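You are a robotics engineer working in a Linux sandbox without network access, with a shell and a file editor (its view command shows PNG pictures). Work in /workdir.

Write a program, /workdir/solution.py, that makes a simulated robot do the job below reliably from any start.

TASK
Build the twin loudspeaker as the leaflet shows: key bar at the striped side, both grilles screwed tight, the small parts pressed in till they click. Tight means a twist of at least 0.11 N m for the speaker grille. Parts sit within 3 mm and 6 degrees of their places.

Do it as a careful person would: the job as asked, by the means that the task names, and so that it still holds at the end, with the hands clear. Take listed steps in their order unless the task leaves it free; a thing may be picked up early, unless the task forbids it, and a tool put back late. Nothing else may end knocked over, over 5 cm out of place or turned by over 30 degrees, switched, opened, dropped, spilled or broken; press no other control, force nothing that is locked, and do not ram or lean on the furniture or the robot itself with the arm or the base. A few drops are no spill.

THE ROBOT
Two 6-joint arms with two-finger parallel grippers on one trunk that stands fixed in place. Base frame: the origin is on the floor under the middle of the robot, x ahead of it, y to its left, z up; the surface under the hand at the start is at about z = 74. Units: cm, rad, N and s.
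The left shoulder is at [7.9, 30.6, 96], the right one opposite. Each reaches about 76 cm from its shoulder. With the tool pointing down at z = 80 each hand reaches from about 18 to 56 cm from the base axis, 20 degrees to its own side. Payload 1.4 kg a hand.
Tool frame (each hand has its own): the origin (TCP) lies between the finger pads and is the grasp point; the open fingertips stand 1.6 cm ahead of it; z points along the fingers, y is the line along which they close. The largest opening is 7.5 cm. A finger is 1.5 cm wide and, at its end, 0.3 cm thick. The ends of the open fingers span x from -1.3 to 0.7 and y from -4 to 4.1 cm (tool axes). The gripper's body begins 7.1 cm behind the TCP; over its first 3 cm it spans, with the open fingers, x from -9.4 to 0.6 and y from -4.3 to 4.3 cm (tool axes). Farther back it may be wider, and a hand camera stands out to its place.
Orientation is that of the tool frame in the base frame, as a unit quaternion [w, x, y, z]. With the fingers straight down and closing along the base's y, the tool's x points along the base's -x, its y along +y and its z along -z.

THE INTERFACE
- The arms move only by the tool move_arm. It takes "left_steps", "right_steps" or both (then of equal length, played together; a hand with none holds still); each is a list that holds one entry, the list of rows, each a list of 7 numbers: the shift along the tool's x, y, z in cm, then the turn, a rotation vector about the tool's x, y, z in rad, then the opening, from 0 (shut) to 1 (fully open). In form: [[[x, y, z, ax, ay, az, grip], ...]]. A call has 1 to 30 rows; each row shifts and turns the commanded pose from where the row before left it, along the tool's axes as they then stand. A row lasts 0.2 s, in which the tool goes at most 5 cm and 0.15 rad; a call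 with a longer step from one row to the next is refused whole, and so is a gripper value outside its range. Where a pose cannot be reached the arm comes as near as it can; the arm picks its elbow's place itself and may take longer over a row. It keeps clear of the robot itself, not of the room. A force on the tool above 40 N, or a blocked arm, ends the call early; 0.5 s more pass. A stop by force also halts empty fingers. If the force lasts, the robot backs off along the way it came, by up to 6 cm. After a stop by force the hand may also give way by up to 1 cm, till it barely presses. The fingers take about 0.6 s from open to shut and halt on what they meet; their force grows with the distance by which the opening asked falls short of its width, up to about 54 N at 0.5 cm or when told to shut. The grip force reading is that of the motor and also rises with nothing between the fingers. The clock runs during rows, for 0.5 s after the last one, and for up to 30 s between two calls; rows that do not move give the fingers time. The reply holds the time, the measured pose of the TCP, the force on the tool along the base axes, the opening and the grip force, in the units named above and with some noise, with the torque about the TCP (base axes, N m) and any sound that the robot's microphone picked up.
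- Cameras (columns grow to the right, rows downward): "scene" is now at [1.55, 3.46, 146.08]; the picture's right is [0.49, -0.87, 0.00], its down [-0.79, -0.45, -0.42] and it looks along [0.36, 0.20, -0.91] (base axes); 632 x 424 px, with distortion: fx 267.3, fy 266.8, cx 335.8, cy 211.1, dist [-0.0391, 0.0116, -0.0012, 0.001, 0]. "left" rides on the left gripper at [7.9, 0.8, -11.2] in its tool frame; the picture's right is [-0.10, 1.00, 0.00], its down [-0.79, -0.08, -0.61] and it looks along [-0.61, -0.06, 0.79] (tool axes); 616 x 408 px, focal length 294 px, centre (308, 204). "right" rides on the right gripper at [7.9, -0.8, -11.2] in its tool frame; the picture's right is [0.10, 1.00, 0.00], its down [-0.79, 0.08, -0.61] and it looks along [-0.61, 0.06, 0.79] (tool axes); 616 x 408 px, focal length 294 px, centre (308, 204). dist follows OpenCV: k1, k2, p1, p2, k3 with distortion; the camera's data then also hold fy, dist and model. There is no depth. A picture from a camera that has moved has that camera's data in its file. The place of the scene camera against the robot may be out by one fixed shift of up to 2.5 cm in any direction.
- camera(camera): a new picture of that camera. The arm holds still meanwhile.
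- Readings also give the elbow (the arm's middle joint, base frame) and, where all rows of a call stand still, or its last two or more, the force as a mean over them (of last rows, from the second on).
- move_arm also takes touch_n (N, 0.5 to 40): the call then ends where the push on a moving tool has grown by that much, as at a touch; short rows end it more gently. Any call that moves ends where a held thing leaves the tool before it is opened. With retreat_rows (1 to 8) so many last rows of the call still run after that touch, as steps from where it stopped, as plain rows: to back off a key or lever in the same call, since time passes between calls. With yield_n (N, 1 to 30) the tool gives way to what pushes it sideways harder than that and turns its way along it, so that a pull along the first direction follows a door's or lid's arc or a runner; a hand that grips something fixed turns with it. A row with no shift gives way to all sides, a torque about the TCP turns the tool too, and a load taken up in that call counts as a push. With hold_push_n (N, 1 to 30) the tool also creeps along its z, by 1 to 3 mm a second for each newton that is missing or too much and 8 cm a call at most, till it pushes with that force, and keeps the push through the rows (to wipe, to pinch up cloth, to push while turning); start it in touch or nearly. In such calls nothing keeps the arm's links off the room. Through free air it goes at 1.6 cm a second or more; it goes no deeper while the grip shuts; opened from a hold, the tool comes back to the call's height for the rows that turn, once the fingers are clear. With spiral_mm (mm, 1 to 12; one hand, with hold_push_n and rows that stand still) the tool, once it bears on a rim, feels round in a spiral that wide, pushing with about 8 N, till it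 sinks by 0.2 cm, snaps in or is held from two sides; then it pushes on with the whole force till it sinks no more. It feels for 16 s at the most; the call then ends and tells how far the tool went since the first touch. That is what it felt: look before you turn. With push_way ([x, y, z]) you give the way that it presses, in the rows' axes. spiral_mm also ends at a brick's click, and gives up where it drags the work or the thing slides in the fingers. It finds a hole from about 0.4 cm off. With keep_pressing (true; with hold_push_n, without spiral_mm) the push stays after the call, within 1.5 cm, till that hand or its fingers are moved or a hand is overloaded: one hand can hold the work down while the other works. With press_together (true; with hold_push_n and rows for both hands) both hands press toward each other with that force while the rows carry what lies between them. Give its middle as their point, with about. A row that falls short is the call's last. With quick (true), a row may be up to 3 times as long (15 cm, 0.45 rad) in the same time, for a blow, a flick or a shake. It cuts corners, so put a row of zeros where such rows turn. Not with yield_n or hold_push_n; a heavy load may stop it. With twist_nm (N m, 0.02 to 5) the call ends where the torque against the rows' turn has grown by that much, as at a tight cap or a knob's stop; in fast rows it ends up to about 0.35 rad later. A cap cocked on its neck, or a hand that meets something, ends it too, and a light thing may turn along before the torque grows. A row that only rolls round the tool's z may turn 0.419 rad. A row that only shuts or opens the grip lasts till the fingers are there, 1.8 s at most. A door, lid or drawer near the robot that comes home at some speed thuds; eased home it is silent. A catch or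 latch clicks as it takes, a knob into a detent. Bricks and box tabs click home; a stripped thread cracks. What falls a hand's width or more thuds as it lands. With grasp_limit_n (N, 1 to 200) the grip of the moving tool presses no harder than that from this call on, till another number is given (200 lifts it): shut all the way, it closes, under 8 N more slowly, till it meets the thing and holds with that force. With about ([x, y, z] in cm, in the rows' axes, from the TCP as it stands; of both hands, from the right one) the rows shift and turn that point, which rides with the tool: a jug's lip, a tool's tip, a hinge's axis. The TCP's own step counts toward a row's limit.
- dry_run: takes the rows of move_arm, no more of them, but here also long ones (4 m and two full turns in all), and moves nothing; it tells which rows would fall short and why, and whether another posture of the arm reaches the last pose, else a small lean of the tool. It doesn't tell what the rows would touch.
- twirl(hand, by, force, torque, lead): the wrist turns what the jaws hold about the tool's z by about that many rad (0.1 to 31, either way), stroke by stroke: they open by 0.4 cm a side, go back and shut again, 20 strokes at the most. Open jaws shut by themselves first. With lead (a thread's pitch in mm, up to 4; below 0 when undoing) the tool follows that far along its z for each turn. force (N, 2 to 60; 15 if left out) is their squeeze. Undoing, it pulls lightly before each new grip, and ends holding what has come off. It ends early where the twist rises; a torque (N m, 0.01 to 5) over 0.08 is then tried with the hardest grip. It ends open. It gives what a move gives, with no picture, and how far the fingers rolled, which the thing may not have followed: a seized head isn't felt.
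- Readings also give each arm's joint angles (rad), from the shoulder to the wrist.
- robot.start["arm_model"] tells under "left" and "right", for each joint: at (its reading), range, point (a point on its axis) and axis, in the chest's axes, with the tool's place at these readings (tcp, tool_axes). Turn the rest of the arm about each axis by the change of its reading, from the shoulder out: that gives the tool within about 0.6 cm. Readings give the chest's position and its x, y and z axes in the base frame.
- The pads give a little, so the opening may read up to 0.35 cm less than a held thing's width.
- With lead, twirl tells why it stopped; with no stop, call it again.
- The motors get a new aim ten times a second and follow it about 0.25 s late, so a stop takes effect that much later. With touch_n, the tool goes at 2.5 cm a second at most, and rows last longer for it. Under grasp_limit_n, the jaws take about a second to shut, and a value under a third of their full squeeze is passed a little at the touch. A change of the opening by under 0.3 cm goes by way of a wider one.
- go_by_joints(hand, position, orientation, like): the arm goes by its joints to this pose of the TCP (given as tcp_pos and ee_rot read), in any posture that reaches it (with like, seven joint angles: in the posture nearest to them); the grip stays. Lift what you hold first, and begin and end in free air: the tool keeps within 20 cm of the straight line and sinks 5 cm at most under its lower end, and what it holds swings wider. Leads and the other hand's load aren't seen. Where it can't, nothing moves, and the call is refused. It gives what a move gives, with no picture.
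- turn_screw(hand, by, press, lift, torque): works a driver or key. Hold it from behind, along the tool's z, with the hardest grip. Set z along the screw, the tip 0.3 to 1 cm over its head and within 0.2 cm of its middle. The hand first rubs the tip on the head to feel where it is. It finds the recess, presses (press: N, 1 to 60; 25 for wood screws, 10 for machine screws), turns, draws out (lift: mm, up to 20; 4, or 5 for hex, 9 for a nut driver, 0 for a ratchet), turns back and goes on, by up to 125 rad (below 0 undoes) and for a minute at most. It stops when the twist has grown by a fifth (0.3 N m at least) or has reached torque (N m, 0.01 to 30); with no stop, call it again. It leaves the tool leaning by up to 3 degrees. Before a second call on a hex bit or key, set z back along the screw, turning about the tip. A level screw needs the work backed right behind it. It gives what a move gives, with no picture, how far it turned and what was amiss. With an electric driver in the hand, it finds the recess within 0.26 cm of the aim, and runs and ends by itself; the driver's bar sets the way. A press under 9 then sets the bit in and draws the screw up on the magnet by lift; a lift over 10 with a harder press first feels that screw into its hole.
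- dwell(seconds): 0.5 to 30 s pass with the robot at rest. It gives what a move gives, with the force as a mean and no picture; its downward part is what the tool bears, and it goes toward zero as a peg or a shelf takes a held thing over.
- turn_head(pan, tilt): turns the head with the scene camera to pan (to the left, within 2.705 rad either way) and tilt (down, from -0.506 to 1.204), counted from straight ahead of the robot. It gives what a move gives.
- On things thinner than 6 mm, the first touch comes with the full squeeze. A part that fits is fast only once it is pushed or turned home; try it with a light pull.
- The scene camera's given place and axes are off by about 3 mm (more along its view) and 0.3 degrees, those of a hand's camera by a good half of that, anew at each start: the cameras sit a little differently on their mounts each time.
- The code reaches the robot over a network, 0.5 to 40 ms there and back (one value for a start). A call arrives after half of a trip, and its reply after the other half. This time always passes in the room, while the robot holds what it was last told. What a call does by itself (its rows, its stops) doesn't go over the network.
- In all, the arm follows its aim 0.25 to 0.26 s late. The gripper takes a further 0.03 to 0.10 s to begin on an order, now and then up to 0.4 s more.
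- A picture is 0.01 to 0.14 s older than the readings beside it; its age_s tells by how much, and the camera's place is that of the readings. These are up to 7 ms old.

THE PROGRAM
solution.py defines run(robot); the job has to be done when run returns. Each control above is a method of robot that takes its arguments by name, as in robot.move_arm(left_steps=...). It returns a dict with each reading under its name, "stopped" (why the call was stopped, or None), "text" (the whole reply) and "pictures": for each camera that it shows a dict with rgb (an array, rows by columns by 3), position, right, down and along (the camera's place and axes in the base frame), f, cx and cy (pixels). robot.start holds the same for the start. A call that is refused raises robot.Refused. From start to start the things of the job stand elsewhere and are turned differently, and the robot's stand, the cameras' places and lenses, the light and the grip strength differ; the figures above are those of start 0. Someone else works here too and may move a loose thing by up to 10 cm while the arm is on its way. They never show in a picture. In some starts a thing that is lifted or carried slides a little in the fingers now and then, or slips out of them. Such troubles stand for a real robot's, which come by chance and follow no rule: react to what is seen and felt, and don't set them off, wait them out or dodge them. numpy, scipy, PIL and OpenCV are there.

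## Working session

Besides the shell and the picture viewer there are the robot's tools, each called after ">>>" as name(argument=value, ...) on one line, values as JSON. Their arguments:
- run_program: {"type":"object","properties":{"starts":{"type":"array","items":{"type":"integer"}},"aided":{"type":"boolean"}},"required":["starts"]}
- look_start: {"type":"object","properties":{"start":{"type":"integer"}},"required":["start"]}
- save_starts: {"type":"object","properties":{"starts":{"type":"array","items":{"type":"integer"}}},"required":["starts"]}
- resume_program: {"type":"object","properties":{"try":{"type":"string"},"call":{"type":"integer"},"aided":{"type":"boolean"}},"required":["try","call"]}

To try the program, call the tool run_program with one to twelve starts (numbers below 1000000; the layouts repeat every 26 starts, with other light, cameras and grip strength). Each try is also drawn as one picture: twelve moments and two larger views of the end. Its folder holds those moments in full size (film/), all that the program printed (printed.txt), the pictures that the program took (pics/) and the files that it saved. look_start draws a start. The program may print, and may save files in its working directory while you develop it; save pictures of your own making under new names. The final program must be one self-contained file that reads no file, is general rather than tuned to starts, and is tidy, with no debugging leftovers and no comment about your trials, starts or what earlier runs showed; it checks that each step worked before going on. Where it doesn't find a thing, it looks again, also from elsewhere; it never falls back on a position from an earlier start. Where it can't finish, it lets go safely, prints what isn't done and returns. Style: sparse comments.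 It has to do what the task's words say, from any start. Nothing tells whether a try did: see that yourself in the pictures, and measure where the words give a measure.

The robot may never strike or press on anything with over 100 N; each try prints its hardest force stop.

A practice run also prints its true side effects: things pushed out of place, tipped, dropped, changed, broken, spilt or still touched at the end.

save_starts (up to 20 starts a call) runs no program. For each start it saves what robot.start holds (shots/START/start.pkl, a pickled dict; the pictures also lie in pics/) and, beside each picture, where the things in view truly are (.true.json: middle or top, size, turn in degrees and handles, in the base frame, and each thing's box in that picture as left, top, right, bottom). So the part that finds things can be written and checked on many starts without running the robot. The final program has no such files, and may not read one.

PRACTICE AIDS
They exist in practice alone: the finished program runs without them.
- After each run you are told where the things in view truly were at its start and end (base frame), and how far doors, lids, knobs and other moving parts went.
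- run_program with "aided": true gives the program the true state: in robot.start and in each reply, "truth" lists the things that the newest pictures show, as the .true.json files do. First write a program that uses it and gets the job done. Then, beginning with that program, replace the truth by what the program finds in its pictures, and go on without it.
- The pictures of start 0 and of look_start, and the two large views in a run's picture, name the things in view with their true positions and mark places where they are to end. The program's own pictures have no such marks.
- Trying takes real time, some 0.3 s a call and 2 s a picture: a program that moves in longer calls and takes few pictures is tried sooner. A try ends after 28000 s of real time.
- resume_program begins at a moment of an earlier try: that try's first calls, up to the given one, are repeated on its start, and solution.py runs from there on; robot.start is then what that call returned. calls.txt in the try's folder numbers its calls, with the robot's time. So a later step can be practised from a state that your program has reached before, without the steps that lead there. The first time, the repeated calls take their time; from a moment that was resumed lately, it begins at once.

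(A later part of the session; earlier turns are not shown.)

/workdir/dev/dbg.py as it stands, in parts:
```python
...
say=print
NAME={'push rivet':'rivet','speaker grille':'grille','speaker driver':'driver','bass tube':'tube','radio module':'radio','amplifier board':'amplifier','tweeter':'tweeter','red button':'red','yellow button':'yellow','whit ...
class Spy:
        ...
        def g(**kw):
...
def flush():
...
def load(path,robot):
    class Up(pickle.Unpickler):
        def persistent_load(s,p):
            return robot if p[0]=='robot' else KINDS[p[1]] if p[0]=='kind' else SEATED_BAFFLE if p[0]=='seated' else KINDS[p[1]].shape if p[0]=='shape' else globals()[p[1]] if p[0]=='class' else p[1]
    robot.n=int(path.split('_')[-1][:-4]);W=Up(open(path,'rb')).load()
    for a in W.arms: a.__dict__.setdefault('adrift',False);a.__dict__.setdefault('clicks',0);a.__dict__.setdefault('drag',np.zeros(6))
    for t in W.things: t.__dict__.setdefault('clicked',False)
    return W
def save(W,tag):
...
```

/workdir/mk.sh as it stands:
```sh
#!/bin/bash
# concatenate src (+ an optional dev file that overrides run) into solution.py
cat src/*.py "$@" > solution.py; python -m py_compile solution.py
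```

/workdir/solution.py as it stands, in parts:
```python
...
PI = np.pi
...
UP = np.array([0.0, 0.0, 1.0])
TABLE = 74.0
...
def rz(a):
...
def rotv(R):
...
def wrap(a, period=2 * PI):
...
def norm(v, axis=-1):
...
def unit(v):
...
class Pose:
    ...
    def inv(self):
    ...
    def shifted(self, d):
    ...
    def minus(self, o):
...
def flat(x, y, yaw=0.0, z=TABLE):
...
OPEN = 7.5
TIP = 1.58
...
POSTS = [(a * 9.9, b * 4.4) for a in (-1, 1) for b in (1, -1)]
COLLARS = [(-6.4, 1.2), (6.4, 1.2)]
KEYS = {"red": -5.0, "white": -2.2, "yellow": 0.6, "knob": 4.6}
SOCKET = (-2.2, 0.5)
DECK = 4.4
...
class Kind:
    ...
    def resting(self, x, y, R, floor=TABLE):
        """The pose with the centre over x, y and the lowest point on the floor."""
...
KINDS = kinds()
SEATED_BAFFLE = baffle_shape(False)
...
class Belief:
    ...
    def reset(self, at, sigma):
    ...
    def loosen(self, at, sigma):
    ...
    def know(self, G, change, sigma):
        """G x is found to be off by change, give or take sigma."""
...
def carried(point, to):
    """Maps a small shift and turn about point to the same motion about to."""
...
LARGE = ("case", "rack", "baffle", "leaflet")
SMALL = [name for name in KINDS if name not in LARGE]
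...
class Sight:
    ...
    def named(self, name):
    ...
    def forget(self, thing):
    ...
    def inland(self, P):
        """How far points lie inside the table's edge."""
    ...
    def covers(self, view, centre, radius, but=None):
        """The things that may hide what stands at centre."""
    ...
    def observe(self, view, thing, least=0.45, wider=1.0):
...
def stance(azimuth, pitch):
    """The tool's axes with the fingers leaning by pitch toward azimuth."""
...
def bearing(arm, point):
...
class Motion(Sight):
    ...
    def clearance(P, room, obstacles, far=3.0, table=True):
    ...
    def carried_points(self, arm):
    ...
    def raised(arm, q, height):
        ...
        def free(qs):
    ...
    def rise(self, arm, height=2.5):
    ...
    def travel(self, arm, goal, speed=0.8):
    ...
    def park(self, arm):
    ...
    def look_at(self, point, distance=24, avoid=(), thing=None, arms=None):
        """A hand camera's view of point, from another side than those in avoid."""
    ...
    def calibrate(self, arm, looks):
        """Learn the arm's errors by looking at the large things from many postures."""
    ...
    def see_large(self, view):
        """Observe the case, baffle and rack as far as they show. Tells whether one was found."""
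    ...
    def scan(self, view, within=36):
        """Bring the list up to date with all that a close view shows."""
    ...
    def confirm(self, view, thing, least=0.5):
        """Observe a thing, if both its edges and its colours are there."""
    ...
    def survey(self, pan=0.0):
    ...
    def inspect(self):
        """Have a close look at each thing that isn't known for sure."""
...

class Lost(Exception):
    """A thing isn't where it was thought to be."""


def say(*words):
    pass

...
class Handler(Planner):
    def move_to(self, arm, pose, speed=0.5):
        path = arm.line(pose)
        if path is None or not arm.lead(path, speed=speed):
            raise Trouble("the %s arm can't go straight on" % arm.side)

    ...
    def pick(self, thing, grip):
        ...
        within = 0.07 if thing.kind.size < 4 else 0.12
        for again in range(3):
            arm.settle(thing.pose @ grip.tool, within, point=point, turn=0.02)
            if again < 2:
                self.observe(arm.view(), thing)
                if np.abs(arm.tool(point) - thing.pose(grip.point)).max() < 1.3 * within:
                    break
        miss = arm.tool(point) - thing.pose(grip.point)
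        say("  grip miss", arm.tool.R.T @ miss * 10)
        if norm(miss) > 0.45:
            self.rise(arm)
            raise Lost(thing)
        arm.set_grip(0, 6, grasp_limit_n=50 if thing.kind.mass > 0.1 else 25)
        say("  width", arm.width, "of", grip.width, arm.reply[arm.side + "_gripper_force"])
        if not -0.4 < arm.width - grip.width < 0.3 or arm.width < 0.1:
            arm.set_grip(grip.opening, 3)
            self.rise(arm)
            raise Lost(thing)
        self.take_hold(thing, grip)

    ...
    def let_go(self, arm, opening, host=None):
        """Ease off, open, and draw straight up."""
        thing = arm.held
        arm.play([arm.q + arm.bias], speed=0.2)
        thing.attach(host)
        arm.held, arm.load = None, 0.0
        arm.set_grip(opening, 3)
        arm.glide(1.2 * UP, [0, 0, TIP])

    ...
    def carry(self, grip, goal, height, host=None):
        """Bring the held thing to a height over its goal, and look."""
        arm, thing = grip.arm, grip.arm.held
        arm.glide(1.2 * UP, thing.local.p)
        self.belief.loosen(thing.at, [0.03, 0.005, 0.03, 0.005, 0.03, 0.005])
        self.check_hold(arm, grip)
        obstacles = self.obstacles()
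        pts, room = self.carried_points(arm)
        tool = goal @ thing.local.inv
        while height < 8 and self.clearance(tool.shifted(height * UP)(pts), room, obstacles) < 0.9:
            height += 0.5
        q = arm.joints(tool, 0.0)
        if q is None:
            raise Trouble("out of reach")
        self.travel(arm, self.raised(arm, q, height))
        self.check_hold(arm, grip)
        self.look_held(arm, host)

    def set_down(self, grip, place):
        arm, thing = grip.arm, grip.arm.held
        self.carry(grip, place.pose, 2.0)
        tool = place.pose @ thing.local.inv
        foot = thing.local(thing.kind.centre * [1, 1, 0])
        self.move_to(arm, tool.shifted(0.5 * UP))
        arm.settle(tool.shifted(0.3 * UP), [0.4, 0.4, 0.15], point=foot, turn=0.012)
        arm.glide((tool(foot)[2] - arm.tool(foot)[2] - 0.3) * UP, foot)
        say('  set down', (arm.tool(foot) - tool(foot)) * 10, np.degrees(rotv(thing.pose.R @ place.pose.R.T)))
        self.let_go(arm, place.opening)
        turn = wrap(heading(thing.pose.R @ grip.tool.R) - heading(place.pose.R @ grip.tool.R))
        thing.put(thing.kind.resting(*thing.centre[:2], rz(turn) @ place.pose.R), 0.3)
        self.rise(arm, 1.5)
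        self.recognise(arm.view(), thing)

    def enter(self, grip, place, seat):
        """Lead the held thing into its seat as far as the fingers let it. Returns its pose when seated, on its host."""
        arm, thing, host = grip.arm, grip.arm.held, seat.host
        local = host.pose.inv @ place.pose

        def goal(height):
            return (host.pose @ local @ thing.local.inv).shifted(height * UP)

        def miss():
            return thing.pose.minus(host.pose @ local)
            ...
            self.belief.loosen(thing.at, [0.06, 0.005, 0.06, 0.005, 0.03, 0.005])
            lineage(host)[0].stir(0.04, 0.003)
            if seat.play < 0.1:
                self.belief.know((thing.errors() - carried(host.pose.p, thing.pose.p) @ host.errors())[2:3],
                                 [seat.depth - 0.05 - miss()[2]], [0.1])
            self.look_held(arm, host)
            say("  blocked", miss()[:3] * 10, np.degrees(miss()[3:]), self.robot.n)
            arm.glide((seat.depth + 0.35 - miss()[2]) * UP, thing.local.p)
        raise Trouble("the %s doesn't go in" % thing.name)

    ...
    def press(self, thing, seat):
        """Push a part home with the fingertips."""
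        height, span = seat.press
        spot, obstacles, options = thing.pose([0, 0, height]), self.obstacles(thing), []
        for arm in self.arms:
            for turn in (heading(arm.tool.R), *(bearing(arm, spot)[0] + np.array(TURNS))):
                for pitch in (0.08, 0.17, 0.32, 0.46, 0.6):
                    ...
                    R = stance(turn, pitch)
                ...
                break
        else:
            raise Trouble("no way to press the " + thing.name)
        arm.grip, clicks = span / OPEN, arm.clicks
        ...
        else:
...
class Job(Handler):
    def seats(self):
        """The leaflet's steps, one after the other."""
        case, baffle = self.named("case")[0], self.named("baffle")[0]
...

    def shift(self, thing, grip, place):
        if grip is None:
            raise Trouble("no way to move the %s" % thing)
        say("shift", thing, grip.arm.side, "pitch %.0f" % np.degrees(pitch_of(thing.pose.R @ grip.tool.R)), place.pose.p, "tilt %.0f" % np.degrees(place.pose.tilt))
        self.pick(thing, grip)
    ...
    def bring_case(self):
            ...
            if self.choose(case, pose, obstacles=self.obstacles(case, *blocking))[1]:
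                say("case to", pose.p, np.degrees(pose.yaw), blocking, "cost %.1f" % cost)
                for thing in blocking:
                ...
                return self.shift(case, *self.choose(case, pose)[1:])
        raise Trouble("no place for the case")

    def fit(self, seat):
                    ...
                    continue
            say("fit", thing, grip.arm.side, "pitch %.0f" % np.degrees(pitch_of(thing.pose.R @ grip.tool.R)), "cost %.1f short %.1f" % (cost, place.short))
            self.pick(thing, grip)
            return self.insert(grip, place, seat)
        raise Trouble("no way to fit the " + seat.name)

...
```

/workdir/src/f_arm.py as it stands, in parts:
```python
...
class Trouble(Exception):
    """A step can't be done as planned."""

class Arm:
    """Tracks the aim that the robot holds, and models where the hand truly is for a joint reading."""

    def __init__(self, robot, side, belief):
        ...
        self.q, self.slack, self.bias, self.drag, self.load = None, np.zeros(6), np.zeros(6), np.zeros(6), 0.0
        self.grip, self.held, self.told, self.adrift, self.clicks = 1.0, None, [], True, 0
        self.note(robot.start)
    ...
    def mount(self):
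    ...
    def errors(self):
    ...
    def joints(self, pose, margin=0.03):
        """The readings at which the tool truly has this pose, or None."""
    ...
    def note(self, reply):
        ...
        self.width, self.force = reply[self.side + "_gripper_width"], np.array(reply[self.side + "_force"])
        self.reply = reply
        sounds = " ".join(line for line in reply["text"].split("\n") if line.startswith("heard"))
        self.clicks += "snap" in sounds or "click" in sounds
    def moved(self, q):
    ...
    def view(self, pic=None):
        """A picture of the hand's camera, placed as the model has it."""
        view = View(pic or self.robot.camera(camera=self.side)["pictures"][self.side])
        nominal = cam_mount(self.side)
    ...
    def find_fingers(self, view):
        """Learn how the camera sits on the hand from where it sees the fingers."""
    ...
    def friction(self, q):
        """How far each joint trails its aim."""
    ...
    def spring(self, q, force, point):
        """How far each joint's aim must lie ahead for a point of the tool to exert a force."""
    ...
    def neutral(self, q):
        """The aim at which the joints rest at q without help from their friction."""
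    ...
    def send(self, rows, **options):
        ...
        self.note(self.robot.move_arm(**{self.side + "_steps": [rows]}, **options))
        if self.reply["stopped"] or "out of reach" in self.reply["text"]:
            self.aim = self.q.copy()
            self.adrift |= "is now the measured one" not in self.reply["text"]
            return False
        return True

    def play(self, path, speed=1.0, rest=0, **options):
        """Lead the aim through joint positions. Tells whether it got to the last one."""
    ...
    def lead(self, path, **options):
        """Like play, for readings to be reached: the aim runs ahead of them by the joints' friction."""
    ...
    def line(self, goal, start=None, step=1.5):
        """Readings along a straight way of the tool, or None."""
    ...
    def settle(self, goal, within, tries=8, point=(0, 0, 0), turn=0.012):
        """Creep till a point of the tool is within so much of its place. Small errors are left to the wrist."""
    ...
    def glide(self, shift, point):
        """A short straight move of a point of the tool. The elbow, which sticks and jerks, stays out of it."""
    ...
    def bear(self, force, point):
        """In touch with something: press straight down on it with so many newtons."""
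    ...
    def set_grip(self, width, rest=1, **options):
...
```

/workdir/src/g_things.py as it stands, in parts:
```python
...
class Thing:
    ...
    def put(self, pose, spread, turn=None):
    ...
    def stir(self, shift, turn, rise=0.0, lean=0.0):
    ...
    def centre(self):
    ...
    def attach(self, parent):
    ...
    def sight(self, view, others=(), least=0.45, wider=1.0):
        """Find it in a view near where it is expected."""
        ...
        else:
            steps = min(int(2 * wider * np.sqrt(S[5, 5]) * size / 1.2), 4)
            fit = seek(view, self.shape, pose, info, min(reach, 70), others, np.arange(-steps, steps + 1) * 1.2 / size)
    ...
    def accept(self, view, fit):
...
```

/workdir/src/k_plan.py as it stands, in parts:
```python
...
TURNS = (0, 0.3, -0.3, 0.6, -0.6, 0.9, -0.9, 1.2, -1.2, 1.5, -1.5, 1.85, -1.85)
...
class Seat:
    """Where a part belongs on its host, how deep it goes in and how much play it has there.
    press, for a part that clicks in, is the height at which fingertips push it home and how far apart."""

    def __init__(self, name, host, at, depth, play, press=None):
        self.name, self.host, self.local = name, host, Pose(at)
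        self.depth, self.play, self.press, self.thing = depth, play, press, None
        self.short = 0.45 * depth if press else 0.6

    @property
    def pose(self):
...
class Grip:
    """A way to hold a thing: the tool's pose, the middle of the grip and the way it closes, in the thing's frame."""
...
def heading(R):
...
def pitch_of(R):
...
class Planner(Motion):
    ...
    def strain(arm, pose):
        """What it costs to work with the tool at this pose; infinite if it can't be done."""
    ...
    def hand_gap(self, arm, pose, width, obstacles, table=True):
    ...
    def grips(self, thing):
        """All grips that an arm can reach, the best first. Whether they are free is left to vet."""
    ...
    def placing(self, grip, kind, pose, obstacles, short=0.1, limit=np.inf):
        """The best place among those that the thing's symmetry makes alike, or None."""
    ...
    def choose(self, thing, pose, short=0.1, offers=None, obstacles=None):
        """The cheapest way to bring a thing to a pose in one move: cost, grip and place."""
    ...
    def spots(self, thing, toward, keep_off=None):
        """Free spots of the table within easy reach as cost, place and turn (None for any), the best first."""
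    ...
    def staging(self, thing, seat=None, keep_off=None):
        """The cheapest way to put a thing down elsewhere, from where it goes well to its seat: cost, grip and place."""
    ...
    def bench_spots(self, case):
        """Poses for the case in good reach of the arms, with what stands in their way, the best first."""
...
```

```bash
cd /workdir; python - <<'EOF'
import re
def sub(path, a, b, n=1):
    s=open(path).read()
    assert s.count(a)>=1, (path, a)
    open(path,'w').write(s.replace(a,b) if n==0 else s.replace(a,b,n))

# ---- arm: notice a lost load in every call
sub('src/f_arm.py','''class Arm:
''','''class Lost(Exception):
    """A thing isn't where it was thought to be."""


class Arm:
''')
sub('src/f_arm.py','''self.grip, self.held, self.told, self.adrift, self.clicks = 1.0, None, [], True, 0''',
 '''self.grip, self.held, self.hold, self.told, self.adrift, self.clicks = 1.0, None, None, [], True, 0''')
sub('src/f_arm.py','''        self.reply = reply
''','''        self.reply, self.twist = reply, reply[self.side + "_ft_torque"][2]
''')
sub('src/f_arm.py','''        if self.reply["stopped"] or "out of reach" in self.reply["text"]:
            self.aim = self.q.copy()
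            self.adrift |= "is now the measured one" not in self.reply["text"]
            return False
        return True
''','''        short = self.reply["stopped"] or "out of reach" in self.reply["text"]
        if short:
            self.aim = self.q.copy()
            self.adrift |= "is now the measured one" not in self.reply["text"]
        if self.held and self.width < max(self.hold.width - 0.6, 0.6 * self.hold.width):
            raise Lost(self.unload(None))
        return not short

    def unload(self, host):
        thing, self.held, self.hold, self.load = self.held, None, None, 0.0
        thing.attach(host)
        return thing
''')

sub('src/k_plan.py','''    def __init__(self, name, host, at, depth, play, press=None):
        self.name, self.host, self.local = name, host, Pose(at)
        self.depth, self.play, self.press, self.thing = depth, play, press, None
        self.short = 0.45 * depth if press else 0.6

''','''    def __init__(self, name, on, at, depth, play, press=None, thread=0.0):
        self.name, self.on, self.local = name, on, Pose(at)
        self.depth, self.play, self.press, self.thread, self.thing = depth, play, press, thread, None
        self.short = 0.45 * depth if press else 0.05 if thread else 0.6

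    @property
    def host(self):
        return self.on.thing if isinstance(self.on, Seat) else self.on

''')
sub('src/k_plan.py','''press, for a part that clicks in, is the height at which fingertips push it home and how far apart."""''',
'''press, for a part that clicks in, is the height at which fingertips push it home and how far apart.
    thread is how much further down a part screws."""''')
sub('src/g_things.py','steps = min(int(2 * wider * np.sqrt(S[5, 5]) * size / 1.2), 4)','steps = min(int(2 * wider * np.sqrt(S[5, 5]) * size / 1.2), 12)')
EOF
cat > src/l_handle.py <<'EOF'


# ---------------------------------------------------------------- picking, placing and pressing

def say(*words, **options):
    pass


def lineage(thing):
    return lineage(thing.parent) + [thing] if isinstance(thing.parent, Thing) else [thing]


class Handler(Planner):
    def move_to(self, arm, pose, speed=0.5):
        path = arm.line(pose)
        if path is None or not arm.lead(path, speed=speed):
            raise Trouble("the %s arm can't go straight on" % arm.side)

    def recognise(self, view, thing):
        if not (self.confirm(view, thing) if thing.name in SMALL and thing.parent is None else self.observe(view, thing).good):
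            raise Lost(thing)

    def see_hosts(self, view, host):
        """Observe the case and what is built into it, up to host."""
        fits = [self.observe(view, t) for t in lineage(host)]
        if not any(f.good for f in fits):
            fits = [self.observe(view, t, 0.55, 3) for t in lineage(host)]
        say("   hosts", fits, [round(f.surprise) for f in fits], end="")
        if not any(f.good for f in fits):
            raise Lost(lineage(host)[0])

    def grasp(self, thing, grip, force):
        arm = grip.arm
        arm.grip = grip.opening / OPEN
        self.travel(arm, (thing.pose @ grip.tool).shifted(3 * UP))
        view = arm.view()
        if thing.parent is None:
            self.see_large(view)
        else:
            self.see_hosts(view, thing.parent)
        self.recognise(view, thing)
        point = grip.tool.inv(grip.point)
        slack = (grip.opening - grip.width) / 2
        if slack < 0.55:
            high = (thing.pose @ grip.tool).shifted(1.2 * UP)
            self.move_to(arm, high)
            arm.settle(high, [0.4 * slack, 0.4 * slack, 0.3], point=point, turn=0.02)
            arm.glide(thing.pose(grip.point) + 0.25 * UP - arm.tool(point), point)
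        else:
            self.move_to(arm, (thing.pose @ grip.tool).shifted(0.35 * UP))
        within = 0.07 if thing.kind.size < 4 else 0.12
        for again in range(3):
            arm.settle(thing.pose @ grip.tool, within, point=point, turn=0.02)
            if again < 2:
                self.observe(arm.view(), thing)
                if np.abs(arm.tool(point) - thing.pose(grip.point)).max() < 1.3 * within:
                    break
        miss = arm.tool(point) - thing.pose(grip.point)
        say("  grip miss", arm.tool.R.T @ miss * 10, end="")
        if norm(miss) > 0.45:
            raise Lost(thing)
        arm.set_grip(0, 6, grasp_limit_n=force)
        say("  width", arm.width, "of", grip.width, arm.reply[arm.side + "_gripper_force"], self.robot.n)
        if not -0.4 < arm.width - grip.width < 0.3 or arm.width < 0.1:
            arm.set_grip(grip.opening, 3)
            raise Lost(thing)

    def pick(self, thing, grip):
        """The pads centre the thing and square it."""
        arm = grip.arm
        self.grasp(thing, grip, 50 if thing.kind.mass > 0.1 else 25)
        thing.attach(arm)
        thing.shape, arm.held, arm.hold, arm.load = thing.kind.shape, thing, grip, thing.kind.mass
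        self.belief.loosen(thing.at, [0.04, 0.15, 0.03, 0.03, 0.015, 0.03 * bool(thing.kind.period)])
        local, way = thing.local, grip.tool.R[:, 1]
        rows = [np.r_[0, 1, 0, np.cross(local.R @ grip.point, [0, 1, 0])]]
        miss = [-local(grip.point)[1]]
        for axis in [UP] + [np.cross(UP, way)] * bool(thing.kind.period):
            rows.append(np.r_[0, 0, 0, np.cross(local.R @ axis, [0, 1, 0])])
            miss.append(-(local.R @ axis)[1])
        self.belief.know(self.belief.rows((thing.at, np.array(rows))), np.array(miss), [0.02, 0.015, 0.01][:len(rows)])
        arm.glide(1.2 * UP, thing.local.p)
        self.belief.loosen(thing.at, [0.03, 0.005, 0.03, 0.005, 0.03, 0.005])

    def let_go(self, arm, opening, host=None):
        """Ease off, open, and draw straight up."""
        arm.play([arm.q + arm.bias], speed=0.2)
        if arm.held:
            arm.unload(host)
        arm.set_grip(opening, 3)
        arm.glide(1.2 * UP, [0, 0, TIP])
        self.rise(arm, 1.5)

    def look_held(self, arm, host=None):
        """One view of the held thing, which may have slid between the pads, and of where it goes."""
        view, thing = arm.view(), arm.held
        if host is None:
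            self.see_large(view)
        else:
            self.see_hosts(view, host)
        others = self.covers(view, thing.centre, thing.kind.radius, thing)
        fit, kept = thing.sight(view, others, 0.35), self.belief.P.copy()
        if not fit.good or fit.match < 0.75 or fit.surprise > 15:
            self.belief.loosen(thing.at, [0.3, 0.01, 0.3, 0.01, 0.15, 0.01])
            slid = thing.sight(view, others)
            if slid.good and slid.match > fit.match + 0.12:
                say("   SLID", fit, end="")
                fit = slid
            else:
                self.belief.P = kept
        if fit.good:
            thing.accept(view, fit)
        say("   held", fit, "%.0f" % fit.surprise, thing.local.p, np.degrees(rotv(thing.pose.R)), self.robot.n)

    def carry(self, arm, goal, height, host=None):
        """Bring the held thing to a height over its goal, and look."""
        obstacles = self.obstacles()
        pts, room = self.carried_points(arm)
        tool = goal @ arm.held.local.inv
        while height < 8 and self.clearance(tool.shifted(height * UP)(pts), room, obstacles) < 0.9:
            height += 0.5
        q = arm.joints(tool, 0.0)
        if q is None:
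            raise Trouble("out of reach")
        self.travel(arm, self.raised(arm, q, height))
        self.look_held(arm, host)

    def set_down(self, arm, place):
        grip, thing = arm.hold, arm.held
        self.carry(arm, place.pose, 2.0)
        tool = place.pose @ thing.local.inv
        foot = thing.local(thing.kind.centre * [1, 1, 0])
        self.move_to(arm, tool.shifted(0.5 * UP))
        arm.settle(tool.shifted(0.3 * UP), [0.4, 0.4, 0.15], point=foot, turn=0.012)
        arm.glide((tool(foot)[2] - arm.tool(foot)[2] - 0.3) * UP, foot)
        say('  set down', (arm.tool(foot) - tool(foot)) * 10, np.degrees(rotv(thing.pose.R @ place.pose.R.T)))
        self.let_go(arm, place.opening)
        turn = wrap(heading(thing.pose.R @ grip.tool.R) - heading(place.pose.R @ grip.tool.R))
        thing.put(thing.kind.resting(*thing.centre[:2], rz(turn) @ place.pose.R), 0.3)
        self.recognise(arm.view(), thing)

    def enter(self, arm, place, seat, local):
        """Lead the held thing into its seat as far as the fingers let it."""
        thing, host = arm.held, seat.host

        def goal(height):
            return (host.pose @ local @ thing.local.inv).shifted(height * UP)

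        def miss():
            return thing.pose.minus(host.pose @ local)

        self.carry(arm, host.pose @ local, seat.depth + 1.5, host)
        fine, lean = np.clip(0.7 * seat.play, 0.05, 0.1), 0.022 if thing.kind.size < 4.5 else 0.012
        turn = np.array([lean, lean, np.clip(0.5 * seat.play / thing.kind.radius, 0.005, 0.02) if thing.kind.period else 0.1])
        self.move_to(arm, goal(seat.depth + 0.6))
        away = unit((place.pose.p - arm.tool(arm.mount.p)) * [1, 1, 0])
        for aside in np.outer([0, 0, -0.12, 0.12, -0.24, 0.24], away):
            for again in range(3):
                arm.settle(goal(seat.depth + 0.25).shifted(aside), [fine, fine, 0.11], point=thing.local.p, turn=turn)
                if again < 2:
                    self.look_held(arm, host)
                    if np.abs(miss()[:2] - aside[:2]).max() < 1.2 * fine and (np.abs(miss()[3:]) < 1.3 * turn).all():
                        break
            say("  aligned", miss()[:3] * 10, np.degrees(miss()[3:]), self.robot.n)
            low = max(seat.depth - 0.75, place.short - 0.15)
            arm.glide(low * UP + aside - miss()[:3], thing.local.p)
            say("  lowered", miss()[:3] * 10, np.degrees(miss()[3:]), "to", low * 10, self.robot.n)
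            if seat.thread or miss()[2] < seat.depth - min(0.35, 0.5 * (seat.depth - low)):
                if miss()[2] > place.short + 0.9:
                    self.move_to(arm, goal(place.short + 0.3).shifted(miss()[:3] * [0.5, 0.5, 0]), 0.15)
                if low > place.short:
                    arm.glide((place.short - 0.2 - miss()[2]) * UP, thing.local.p)
                    say("  down", miss()[:3] * 10, np.degrees(miss()[3:]), self.robot.n)
                return
            self.belief.loosen(thing.at, [0.06, 0.005, 0.06, 0.005, 0.03, 0.005])
            lineage(host)[0].stir(0.04, 0.003)
            if seat.play < 0.1:
                self.belief.know((thing.errors() - carried(host.pose.p, thing.pose.p) @ host.errors())[2:3],
                                 [seat.depth - 0.05 - miss()[2]], [0.1])
            self.look_held(arm, host)
            say("  blocked", miss()[:3] * 10, np.degrees(miss()[3:]), self.robot.n)
            arm.glide((seat.depth + 0.35 - miss()[2]) * UP, thing.local.p)
        raise Trouble("the %s doesn't go in" % thing.name)

    def insert(self, arm, place, seat, local):
        thing, clicks = arm.held, arm.clicks
        self.enter(arm, place, seat, local)
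        for force in (3,) if not seat.press or place.short > 0.05 else (6, 12, 18):
            if arm.clicks == clicks:
                arm.bear(force, thing.local.p)
                say("  bore", force, thing.pose.minus(seat.host.pose @ local)[:3] * 10, arm.force, self.robot.n)
        if seat.thread:
            return self.screw(arm, seat, local)
        self.let_go(arm, place.opening, seat.host)
        thing.clicked = arm.clicks > clicks
        thing.shape = SEATED_BAFFLE if thing.name == "baffle" else thing.shape
        for _ in range(3):
            if not seat.press or thing.clicked:
                break
            self.check_seated(arm, thing, seat, local, 0.6 * seat.depth)
            arm = self.press(thing, seat)
        self.check_seated(arm, thing, seat, local)

    def check_seated(self, arm, thing, seat, local, proud=0.0):
        """See that a part lies in its seat, or in line with it and so much higher at the most."""
        view, eyes = arm.view(), []
        swing = 1 / thing.kind.radius if thing.kind.period else 0.01
        snug = [0.6 * seat.play, 0.6 * seat.play, 0.04 + 0.4 * proud, 0.008 + 0.03 * proud, 0.008 + 0.03 * proud, 0.6 * seat.play * swing]
        lineage(seat.host)[0].stir(0.08, 0.006)
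        while True:
            self.see_hosts(view, seat.host)
            thing.local = local.shifted(0.4 * proud * UP)
            others, fits = self.covers(view, thing.centre, thing.kind.radius, thing), []
            for sigma in ([0.3, 0.3, 0.4, 0.08, 0.08, 0.3 * swing], snug):
                self.belief.reset(thing.at, sigma)
                fits.append(thing.sight(view, others, 0.4))
            say("  seated?", fits, [round(f.surprise) for f in fits], [((seat.host.pose.inv @ f.pose).minus(local) * [10, 10, 10, 57, 57, 57]).round(1) for f in fits], self.robot.n)
            if fits[1].good and fits[1].match > fits[0].match - 0.12 or thing.clicked:
                if proud and fits[1].good:
                    thing.accept(view, fits[1])
                return
            eyes.append(view.cam.p)
            if len(eyes) > 2:
                raise Lost(thing)
            view = self.look_at(thing.pose(thing.kind.hull[-1] * UP), 16 + thing.kind.size / 2, eyes, thing)

    def press(self, thing, seat):
        """Push a part home with the fingertips."""
        height, span = seat.press
        spot, obstacles, options = thing.pose([0, 0, height]), self.obstacles(thing), []
        for arm in self.arms:
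            for turn in (heading(arm.tool.R), *(bearing(arm, spot)[0] + np.array(TURNS))):
                for pitch in (0.08, 0.17, 0.32, 0.46, 0.6):
                    point = np.array([np.interp(pitch, [0.08, 0.25], [0.07, 0.45]), 0, 1.54])
                    R = stance(turn, pitch)
                    tool = Pose(spot - R @ point, R)
                    cost = self.strain(arm, tool) + 0.3 * norm(tool.minus(arm.tool)[3:]) + (arm not in self.unparked)
                    options.append((cost, arm, tool, point))
        for cost, arm, tool, point in sorted(options, key=lambda o: o[0]):
            if cost < np.inf and self.hand_gap(arm, tool.shifted(-0.2 * UP), span, obstacles) > 0.1:
                break
        else:
            raise Trouble("no way to press the " + thing.name)
        arm.grip, clicks = span / OPEN, arm.clicks
        if norm(tool.minus(arm.tool) * [1, 1, 0.5, 5, 5, 5]) > 3:
            self.travel(arm, tool.shifted(2.5 * UP))
            view = arm.view()
            self.see_hosts(view, seat.host)
            self.observe(view, thing)
        else:
            arm.set_grip(span, 3)
        tool = Pose(thing.pose([0, 0, height]) - tool.R @ point, tool.R)
        self.move_to(arm, tool.shifted(0.6 * UP))
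        arm.settle(tool.shifted(0.4 * UP), [0.08, 0.08, 0.2], point=point, turn=0.03)
        arm.glide(tool(point) - arm.tool(point) - 0.35 * UP, point)
        for force in (2, 7, 13, 20, 27):
            if arm.clicks == clicks:
                low = seat.pose([0, 0, height])[2] - arm.tool(point)[2]
                if force == 7 and low < -0.2:
                    arm.glide((low - 0.3) * UP, point)
                arm.bear(force, point)
                say("  pressed", force, (arm.tool(point) - seat.pose([0, 0, height])) * 10, arm.force, self.robot.n)
        thing.clicked = arm.clicks > clicks
        arm.bear(0, point)
        arm.grip = 3 / OPEN
        self.rise(arm, 2.5)
        return arm

    def sweep(self, arm, tool, thing, way, obstacles):
        """Readings that turn the tool about a grille's axis, clockwise for way 1, as far as the hand is free."""
        axis, out = thing.pose.p, []
        for angle in np.arange(20) * STEP:
            pose = Pose(axis, rz(-way * angle)) @ Pose(-axis) @ tool
            q = arm.joints(pose, 0.06)
            if q is None or out and self.hand_gap(arm, pose, TURN_OPENING, obstacles) < 0.12:
                break
            out.append(q)
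        return out

    def turning_grip(self, thing, way):
        point, _, width, reach = thing.kind.grips[0]
        spot, obstacles, best = thing.pose(point), self.obstacles(thing), (np.inf, None)
        for arm in self.arms:
            for pitch in (0, 0.17, 0.32):
                for turn in np.arange(-2.0, 2.01, STEP):
                    R = stance(bearing(arm, spot)[0] + turn, pitch)
                    tool = Pose(spot - R @ [0.05 + 0.25 * np.sin(pitch), 0, reach], R)
                    cost = 0.4 * self.strain(arm, tool) + 3 * pitch + 0.3 * (arm not in self.unparked)
                    if cost - 20 * STEP < best[0] and self.hand_gap(arm, tool, TURN_OPENING, obstacles) > 0.17:
                        steps = len(self.sweep(arm, tool, thing, way, obstacles))
                        if steps > 3 and cost - steps * STEP < best[0]:
                            best = cost - steps * STEP, Grip(arm, thing.pose.inv @ tool, point, width, 0)
        if best[1] is None:
            raise Trouble("no room to turn the grille")
        best[1].opening = TURN_OPENING
        return best[1]

    def stroke(self, arm, thing, way, twists, fine=False, most=20):
        """Turn the gripped grille, and let go. Tells how far it went and whether it has come tight."""
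        path, point = self.sweep(arm, arm.tool, thing, way, self.obstacles(thing))[:most], arm.tool.inv(thing.centre)
        aims = [arm.neutral(b) + np.clip((b - a) / np.radians(0.1), -1, 1) * arm.friction(b) + arm.spring(b, -3 * (1 + way) / 2 * UP, point)
                for a, b in zip(path, path[1:])]
        done, tight = 0, False
        while done < len(aims) and not tight:
            leg = aims[done:done + (1 if fine else 3)]
            done += len(leg)
            if not arm.play(leg, speed=0.4):
                break
            twists.append(way * arm.twist)
            extra = np.array(twists[-3:]) - np.median(twists[:-3] or twists)
            tight = way > 0 and len(twists) > 5 and (extra.min() > 0.1 and extra.mean() > 0.15 or extra[1:].min() > 0.26)
        say("  stroke %.0f" % np.degrees(done * STEP), np.array(twists[-12:]), arm.width, self.robot.n)
        self.let_go(arm, TURN_OPENING, self.named("baffle")[0])
        self.named("case")[0].stir(*((0.25, 0.03) if tight else (0.06, 0.005)))
        return done * STEP, tight

    def screw(self, arm, seat, local):
        """Turn the grille that has just been set on its collar till its twist rises. The pads slip before the case turns."""
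        thing, twists, stalls = arm.held, [], 0
        turned, tight = self.stroke(arm, thing, 1, twists, most=9)
        while turned < THREAD + 5 and stalls < 2:
            thing.local = local.shifted(-seat.thread * min(turned / THREAD, 1) * UP)
            self.belief.reset(thing.at, [0.06, 0.06, 0.06, 0.01, 0.01, 0.001])
            grip = self.turning_grip(thing, 1)
            self.grasp(thing, grip, 13 if turned < THREAD + 1.2 and not stalls else 19)
            more, tight = self.stroke(grip.arm, thing, 1, twists, fine=turned > THREAD - 2.6)
            turned += max(more, STEP)
            say("  turned %.0f" % np.degrees(turned), tight)
            if tight and turned > THREAD - 1.5:
                return self.check_seated(grip.arm, thing, seat, local.shifted(-seat.thread * UP))
            stalls += tight
        turned = min(turned, THREAD) + 1
        while turned > 0:
            grip = self.turning_grip(thing, -1)
            self.grasp(thing, grip, 25)
            turned -= max(self.stroke(grip.arm, thing, -1, [])[0], STEP)
        thing.local = local
        raise Trouble("the grille's thread hasn't taken")
EOF
sed -i 's/^def say(\*words, \*\*options):/STEP, TURN_OPENING, THREAD = 0.13, 6.8, 3 * PI\n\n\ndef say(*words, **options):/' src/l_handle.py
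cat > src/m_job.py <<'EOF'


# ---------------------------------------------------------------- the job

FLOOR = 0.57


class Job(Handler):
    plan = ()

    def seats(self):
        """The leaflet's steps, one after the other."""
        case = self.named("case")[0]
        board, baffle = Seat("amplifier", case, (4.8, -1.4, 0.85), 0.83, 0.06), Seat("baffle", case, (0, 0, DECK), 0.6, 0.11)
        out = [Seat("pad", case, (x, 3.8, FLOOR), 0.9, 0.2) for x in (-5, 5)]
        out += [Seat("battery", case, (-4.8, -1.4, FLOOR), 0.8, 0.18), board,
                Seat("radio", board, (*SOCKET, 0.17), 0.66, 0.04, (1.38, 0)), baffle]
        out += [Seat("rivet", baffle, (*p, 0.55 - 1.355), 1.305, 0.06, (1.98, 0)) for p in POSTS]
        out += [Seat("driver", baffle, (*c, 0.5 - 2.31), 2.31, 0.3) for c in COLLARS]
        out += [Seat("grille", baffle, (*c, 0.92), 0.15, 0.1, thread=0.3) for c in COLLARS]
        out += [Seat("tube", baffle, (0, -0.5, 0.5 - 2.8), 2.8, 0.05, (3.4, 1.85)),
                Seat("tweeter", baffle, (0, 3.3, 0.5 - 1.11), 1.11, 0.05, (1.73, 1.85))]
        return out + [Seat(name, baffle, (KEYS[name], -3.8, 1.4 - 0.82), 0.82, 0.06, (2.15 if name == "knob" else 1.55, 0))
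                      for name in ("knob", "yellow", "white", "red")]

    def missing(self, names=KINDS):
        return [name for name in names if name != "leaflet" and len(self.named(name)) < KINDS[name].count]

    def search(self, names, spot=None):
        """Look in ever more places till none of these kinds is missing."""
        eyes = []

        def look(point, distance):
            try:
                view = self.look_at(point, distance, eyes[-1:])
            except Trouble:
                return
            eyes.append(view.cam.p)
            self.scan(view, distance + 14)

        steps = [(look, spot, 28), (look, spot, 34)] * (spot is not None) + [(self.survey, pan) for pan in (0, 0.55, -0.55)]
        grid = [np.array([x, y, TABLE]) for y in range(-60, 61, 20) for x in (32, 48, 64)[::1 if y % 40 else -1]]
        for step, *details in steps + [(look, point, 28) for point in grid if self.inland(point) > -3]:
            if self.missing(names):
                say("search", self.missing(names), step.__name__, details)
                step(*details)
                self.inspect()

    def refind(self, thing):
        """Find the case or the baffle again after it has moved."""
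        for pan in (0, 0.4, -0.4):
            for arm in self.arms:
                self.park(arm)
            self.robot.turn_head(pan=pan, tilt=1.0)
            thing.attach(None)
            thing.put(flat(*thing.pose.p[:2], thing.pose.yaw), 5.0, 0.3)
            if self.observe(self.head.view(), thing, 0.35).good:
                thing.stir(0.3, 0.02)
                if self.observe(self.look_at(thing.centre, 30, thing=thing), thing).good:
                    return

    def put_away(self, arm):
        """Set down what the hand holds on a free spot."""
        thing, obstacles = arm.held, self.obstacles()
        for R in thing.kind.rests:
            for _, spot, yaw in self.spots(thing, [arm])[:30]:
                for turn in np.arange(6) * PI / 3 if yaw is None else (yaw,):
                    place = self.placing(arm.hold, thing.kind, thing.kind.resting(*spot, rz(turn) @ R), obstacles)
                    if place:
                        return self.set_down(arm, place)
        raise Trouble("no place to put the %s down" % thing.name)

    def recover(self, lost):
        """Get the hands free, and find out where a thing has got to."""
        for arm in self.arms:
            if arm in self.unparked:
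                self.rise(arm, 3)
            if arm.held:
                self.put_away(arm)
        if lost is not None and lost.name in LARGE:
            self.refind(lost)
        elif lost in self.things:
            self.forget(lost)
            self.search([lost.name], lost.centre * [1, 1, 0] + TABLE * UP)

    def attempt(self, step, *details):
        lost, failed = [], False
        for _ in range(8):
            try:
                while failed:
                    self.recover(lost[-1] if lost else None)
                    lost = lost[:-1]
                    failed = bool(lost)
                return step(*details)
            except Lost as error:
                print("Looking for the %s again." % error.args[0].name)
                say(traceback.format_exc(-2), self.robot.n)
                lost, failed = lost + [error.args[0]] * (error.args[0] not in lost), True
            except Trouble as error:
                print("Trying again: %s." % error)
                say(traceback.format_exc(-2), self.robot.n)
                failed = True
        raise Trouble("a step keeps failing")

    def shift(self, thing, grip, place):
        if grip is None:
            raise Trouble("no way to move the %s" % thing.name)
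        say("shift", thing, grip.arm.side, "pitch %.0f" % np.degrees(pitch_of(thing.pose.R @ grip.tool.R)), place.pose.p, "tilt %.0f" % np.degrees(place.pose.tilt))
        self.pick(thing, grip)
        self.set_down(grip.arm, place)

    def bring_case(self):
        case = self.named("case")[0]
        for cost, pose, blocking in self.bench_spots(case)[:40]:
            if norm(pose.p - case.pose.p) < 0.01:
                return
            if self.choose(case, pose, obstacles=self.obstacles(case, *blocking))[1]:
                say("case to", pose.p, np.degrees(pose.yaw), blocking, "cost %.1f" % cost)
                for thing in blocking:
                    self.shift(thing, *self.staging(thing, None, pose)[1:])
                return self.shift(case, *self.choose(case, pose)[1:])
        raise Trouble("no place for the case")

    def fetch(self, seat):
        """Pick up a part for a seat, by way of other spots if it is far off or lies badly. Tells the hand and the place."""
        for moves in range(4):
            if all(t.fitted for t in self.named(seat.name)):
                self.search([seat.name])
            loose = [t for t in self.named(seat.name) if not t.fitted]
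            if not loose:
                raise Trouble("the %s is nowhere to be seen" % seat.name)
            cost, grip, place, thing = min([(*self.choose(t, seat.pose, seat.short), t) for t in loose], key=lambda p: p[0])
            if cost > 5 + moves:
                detour = min([(*self.staging(t, seat), t) for t in loose], key=lambda p: p[0])
                if detour[0] + 1.5 < cost or grip is None:
                    self.shift(detour[3], *detour[1:3])
                    continue
            say("fit", thing, grip.arm.side, "pitch %.0f" % np.degrees(pitch_of(thing.pose.R @ grip.tool.R)), "cost %.1f short %.1f" % (cost, place.short))
            local = seat.host.pose.inv @ place.pose
            self.pick(thing, grip)
            return grip.arm, place, local
        raise Trouble("no way to fit the " + seat.name)

    def fit(self, seat):
        arm, place, local = self.fetch(seat)
        thing = arm.held
        self.insert(arm, place, seat, local)
        thing.local = local.shifted(-seat.thread * UP)
        self.belief.reset(thing.at, [0.6 * seat.play, 0.6 * seat.play, 0.03, 0.003, 0.003, 0.6 * seat.play / thing.kind.radius])
        thing.fitted, seat.thing = True, thing

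    def get_ready(self):
        for arm in self.arms:
            arm.find_fingers(arm.view(self.robot.start["pictures"][arm.side]))
        for pan in (0, 0.4, -0.4):
            if self.missing(LARGE):
                self.survey(pan)
        if not self.named("case") or not self.named("baffle"):
            raise Trouble("the case or the baffle is nowhere to be seen")
        for arm in self.arms[::-1]:
            self.calibrate(arm, 6)
        self.inspect()
        self.search(SMALL)
        self.plan = self.seats()

    def build(self):
        self.get_ready()
        self.attempt(self.bring_case)
        for seat in self.plan:
            self.attempt(self.fit, seat)

    def finish(self):
        for arm in self.arms:
            try:
                if arm.held:
                    self.rise(arm, 3)
                    self.put_away(arm)
                self.park(arm)
            except (Trouble, Lost, self.robot.Refused) as error:
                print("The %s hand isn't clear: %s." % (arm.side, error))


def run(robot):
    job = Job(robot)
    try:
        job.build()
    except (Trouble, Lost, robot.Refused) as error:
        print("Stopped: %s." % error)
    job.finish()
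    undone = [seat.name for seat in job.plan if seat.thing is None] if job.plan else ["all parts"]
    print("Not fitted: %s." % ", ".join(undone) if undone else "The loudspeaker is built.")
EOF
python - <<'EOF'
s=open('/workdir/dev/dbg.py').read()
s=s.replace("a.__dict__.setdefault('adrift',False);","a.__dict__.setdefault('adrift',False);a.__dict__.setdefault('hold',None);")
open('/workdir/dev/dbg.py','w').write(s)
EOF
cat > dev/t3.py <<'EOF'
def run(robot):
    robot=Spy(robot);W=load('/workdir/runs/022_start2/state_553.pkl',robot)
    try:
        W.plan=W.seats();W.plan[5].thing=W.named('baffle')[0]
        for seat in W.plan[12:]:
            W.fit(seat);save(W,seat.name)
    except Exception: traceback.print_exc()
    flush()
EOF
./mk.sh dev/dbg.py dev/t3.py && python - <<'EOF'
import sys;sys.path.insert(0,'/workdir')
import solution as S, time
class R: 
    class Refused(Exception): pass
    start={}
r=S.Spy(R());W=S.load('/workdir/runs/024_start2/state_663.pkl',r)
arm=W.arms[1];g=arm.held or W.named('grille')[0];b=W.named('baffle')[0]
g.attach(b);arm.held=None
for c in S.COLLARS:
  for z in (.92,.62):
    g.local=S.Pose([*c,z]);t=time.time();gr=W.turning_grip(g,1);T=g.pose@gr.tool
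    print(gr.arm.side,S.np.degrees([S.heading(T.R),S.pitch_of(T.R)]),len(W.sweep(gr.arm,T,g,1,W.obstacles(g))),time.time()-t)
EOF
```

```text
right [161.16   0.  ] 20 0.6470489501953125
right [161.16   0.  ] 19 0.645378828048706
left [-29.69   0.  ] 16 0.44307661056518555
left [-29.69   0.  ] 16 0.40191102027893066
```

>>> resume_program(try="022_start2", call=553)

```text
start 2: the program ran to its end; ended at 852 s after 116 calls; force stops 0; side effects: none; picture: runs/026_start2/film.png
truly, at the start (base frame, cm): speaker case middle [53.0, 5.0, 76.5], turned -90.0 degrees; battery pack middle [49.7, 24.8, 74.9], turned 36.0 degrees; amplifier board middle [41.2, 11.5, 74.7], turned 88.0 degrees; damping pad middle [49.3, 33.1, 75.0], turned -110.0 degrees; damping pad middle [35.6, 50.0, 75.0], turned 114.0 degrees; baffle plate middle [36.3, 29.5, 74.7], turned -88.0 degrees; speaker driver middle [32.8, -38.4, 75.5], turned 23.0 degrees; speaker driver middle [40.9, -0.9, 75.5], turned 115.0 degrees; radio module middle [45.7, -35.0, 74.7], turned -166.0 degrees; push rivet middle [57.1, 19.6, 75.0], turned 84.0 degrees; push rivet middle [39.9, -15.6, 75.0], turned -84.0 degrees; push rivet middle [34.4, 9.7, 75.0], turned -67.0 degrees; push rivet middle [44.0, -18.9, 75.0], turned 152.0 degrees; speaker grille middle [40.8, -26.9, 74.6], turned -134.0 degrees; speaker grille middle [45.0, -52.5, 74.6], turned -105.0 degrees; tweeter middle [61.1, -34.0, 75.1], turned 28.0 degrees
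truly, at the end (base frame, cm): speaker case middle [37.4, 9.5, 76.5], turned 1.0 degrees; battery pack middle [32.6, 8.1, 75.5], turned 1.0 degrees; amplifier board middle [42.2, 8.1, 75.6], turned 1.0 degrees; baffle plate middle [37.3, 9.6, 79.1], turned 1.0 degrees; speaker driver middle [43.7, 10.9, 78.1], turned 130.0 degrees; push rivet middle [27.4, 13.7, 78.6], turned 60.0 degrees; push rivet middle [47.2, 14.1, 78.6], turned -35.0 degrees; push rivet middle [27.6, 4.9, 78.6], turned -78.0 degrees; push rivet middle [47.4, 5.3, 78.6], turned 178.0 degrees; speaker grille middle [30.9, 10.7, 79.6], turned -154.0 degrees; speaker grille middle [45.0, -52.5, 74.6], turned -105.0 degrees; tweeter middle [61.1, -34.0, 75.1], turned 28.0 degrees; bass tube middle [64.6, -44.7, 75.7], turned 121.0 degrees; red button middle [43.7, -10.3, 74.8], turned 41.0 degrees; white button middle [61.2, -39.8, 74.8], turned -169.0 degrees; yellow button middle [36.0, -8.9, 74.8], turned -78.0 degrees
fit grille at 40.2, -26.4 right pitch 10 cost 0.3 short 0.0
  grip miss [ 0.17 -0.41  0.81]  width 5.8 of 5.9 21.2 561
   hosts [match 0.80 of 255, match 0.86 of 392] [2, 3]   held match 0.59 of 75 1 [ 0.2  -0.    1.79] [-0.06  0.31 54.02] 564
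   hosts [match 0.79 of 271, match 0.87 of 371] [2, 2]   held match 0.74 of 75 1 [0.19 0.   1.79] [-0.2  -0.21 55.45] 570
  aligned [-0.45 -0.62  2.54] [-0.13 -0.28  1.68] 570
  lowered [-0.93 -1.13 -0.78] [-0.3  -0.18  1.76] to -1.5 571
  bore 3 [-1.25 -1.11 -0.97] [2.7 3.7 4.1] 572
  stroke 30 [0.11 0.07] 5.8 574
   hosts [match 0.76 of 217, match 0.92 of 220] [3, 7]  grip miss [-1.74 -0.43  0.62]  width 5.83 of 5.9 13.5 585
  stroke 134 [0.11 0.07 0.11 0.05 0.08 0.1  0.03 0.11] 5.8 591
  turned 164 False
   hosts [match 0.73 of 214, match 0.92 of 217] [0, 17]  grip miss [-1.15  0.4   0.13]  width 5.83 of 5.9 10.8 602
  stroke 142 [0.05 0.08 0.1  0.03 0.11 0.08 0.09 0.04 0.07 0.1  0.07 0.08] 5.8 609
  turned 305 False
   hosts [match 0.71 of 180, match 0.92 of 216] [3, 20]  grip miss [-1.48 -0.23 -1.27]  width 5.83 of 5.9 12.1 629
  stroke 134 [0.09 0.04 0.07 0.1  0.07 0.08 0.09 0.05 0.1  0.1  0.08 0.06] 5.82 635
  turned 439 False
   hosts [match 0.72 of 213, match 0.91 of 216] [1, 18]  grip miss [ 0.23 -3.73 -4.65]Traceback (most recent call last):
  File "solution.py", line 2653, in run
    W.fit(seat);save(W,seat.name)
    ~~~~~^^^^^^
  File "solution.py", line 2532, in fit
    self.insert(arm, place, seat, local)
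    ~~~~~~~~~~~^^^^^^^^^^^^^^^^^^^^^^^^^
  File "solution.py", line 2240, in insert
    return self.screw(arm, seat, local)
           ~~~~~~~~~~^^^^^^^^^^^^^^^^^^
  File "solution.py", line 2372, in screw
    self.grasp(thing, grip, 13 if turned < THREAD + 1.2 and not stalls else 19)
    ~~~~~~~~~~^^^^^^^^^^^^^^^^^^^^^^^^^^^^^^^^^^^^^^^^^^^^^^^^^^^^^^^^^^^^^^^^^
  File "solution.py", line 2108, in grasp
    raise Lost(thing)
<run_path>.Lost: grille at 29.8, 11.2
```

```bash
cd /workdir; cat ov.py; ls runs/026_start2 | head -50; python ov.py 026_start2 610-670; python - <<'EOF'
import re
L=open('/workdir/runs/026_start2/calls.txt').read().split('\n')
for l in L[-40:]: print(l[:200])
EOF
```

```text
import sys,glob,cv2,numpy as np
from mont import mont
d=glob.glob('runs/'+sys.argv[1])[0]
fs=[]
for a in sys.argv[2:]:
    if '-' in a:
        lo,hi=map(int,a.split('-'));fs+=[f for f in sorted(glob.glob(d+'/o*.jpg')) if lo<=int(f[-8:-4])<=hi]
    else: fs.append(d+'/o%04d.jpg'%int(a))
ims=[cv2.imread(f)[...,::-1] for f in fs]
n=len(ims);cols=1 if n==1 else 2 if n<=6 else 3
mont(ims,cols,'v/a.png',1 if n<=6 else 0.7)
print(n)
calls.txt
film
film.png
o0556.jpg
o0560.jpg
o0564.jpg
o0570.jpg
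o0580.jpg
o0584.jpg
o0597.jpg
o0601.jpg
o0615.jpg
o0619.jpg
o0628.jpg
o0641.jpg
o0652.jpg
o0661.jpg
pics
printed.txt
solution.py
v0556.pkl
v0560.pkl
v0564.pkl
v0570.pkl
v0580.pkl
v0584.pkl
v0597.pkl
v0601.pkl
v0615.pkl
v0619.pkl
v0628.pkl
v0641.pkl
v0652.pkl
v0661.pkl
6
631 810.5 s move_arm
632 812.8 s move_arm
633 815.2 s move_arm
634 817.5 s move_arm
635 819.8 s move_arm
636 820.5 s move_arm
637 822.5 s move_arm
638 824.2 s move_arm
639 825.4 s move_arm
640 830.9 s move_arm
641 830.9 s camera
642 832.1 s move_arm
643 833.6 s move_arm
644 834.5 s move_arm
645 835.2 s move_arm
646 835.9 s move_arm
647 836.7 s move_arm
648 837.4 s move_arm
649 838.1 s move_arm
650 838.9 s move_arm
651 839.6 s move_arm
652 839.6 s camera
653 840.5 s move_arm
654 841.2 s move_arm
655 841.9 s move_arm
656 842.7 s move_arm
657 843.5 s move_arm
658 844.2 s move_arm
659 844.9 s move_arm
660 845.7 s move_arm
661 845.7 s camera
662 846.5 s move_arm
663 847.3 s move_arm
664 848.1 s move_arm
665 848.8 s move_arm
666 849.6 s move_arm
667 850.5 s move_arm
668 851.2 s move_arm
669 852.0 s move_arm
```

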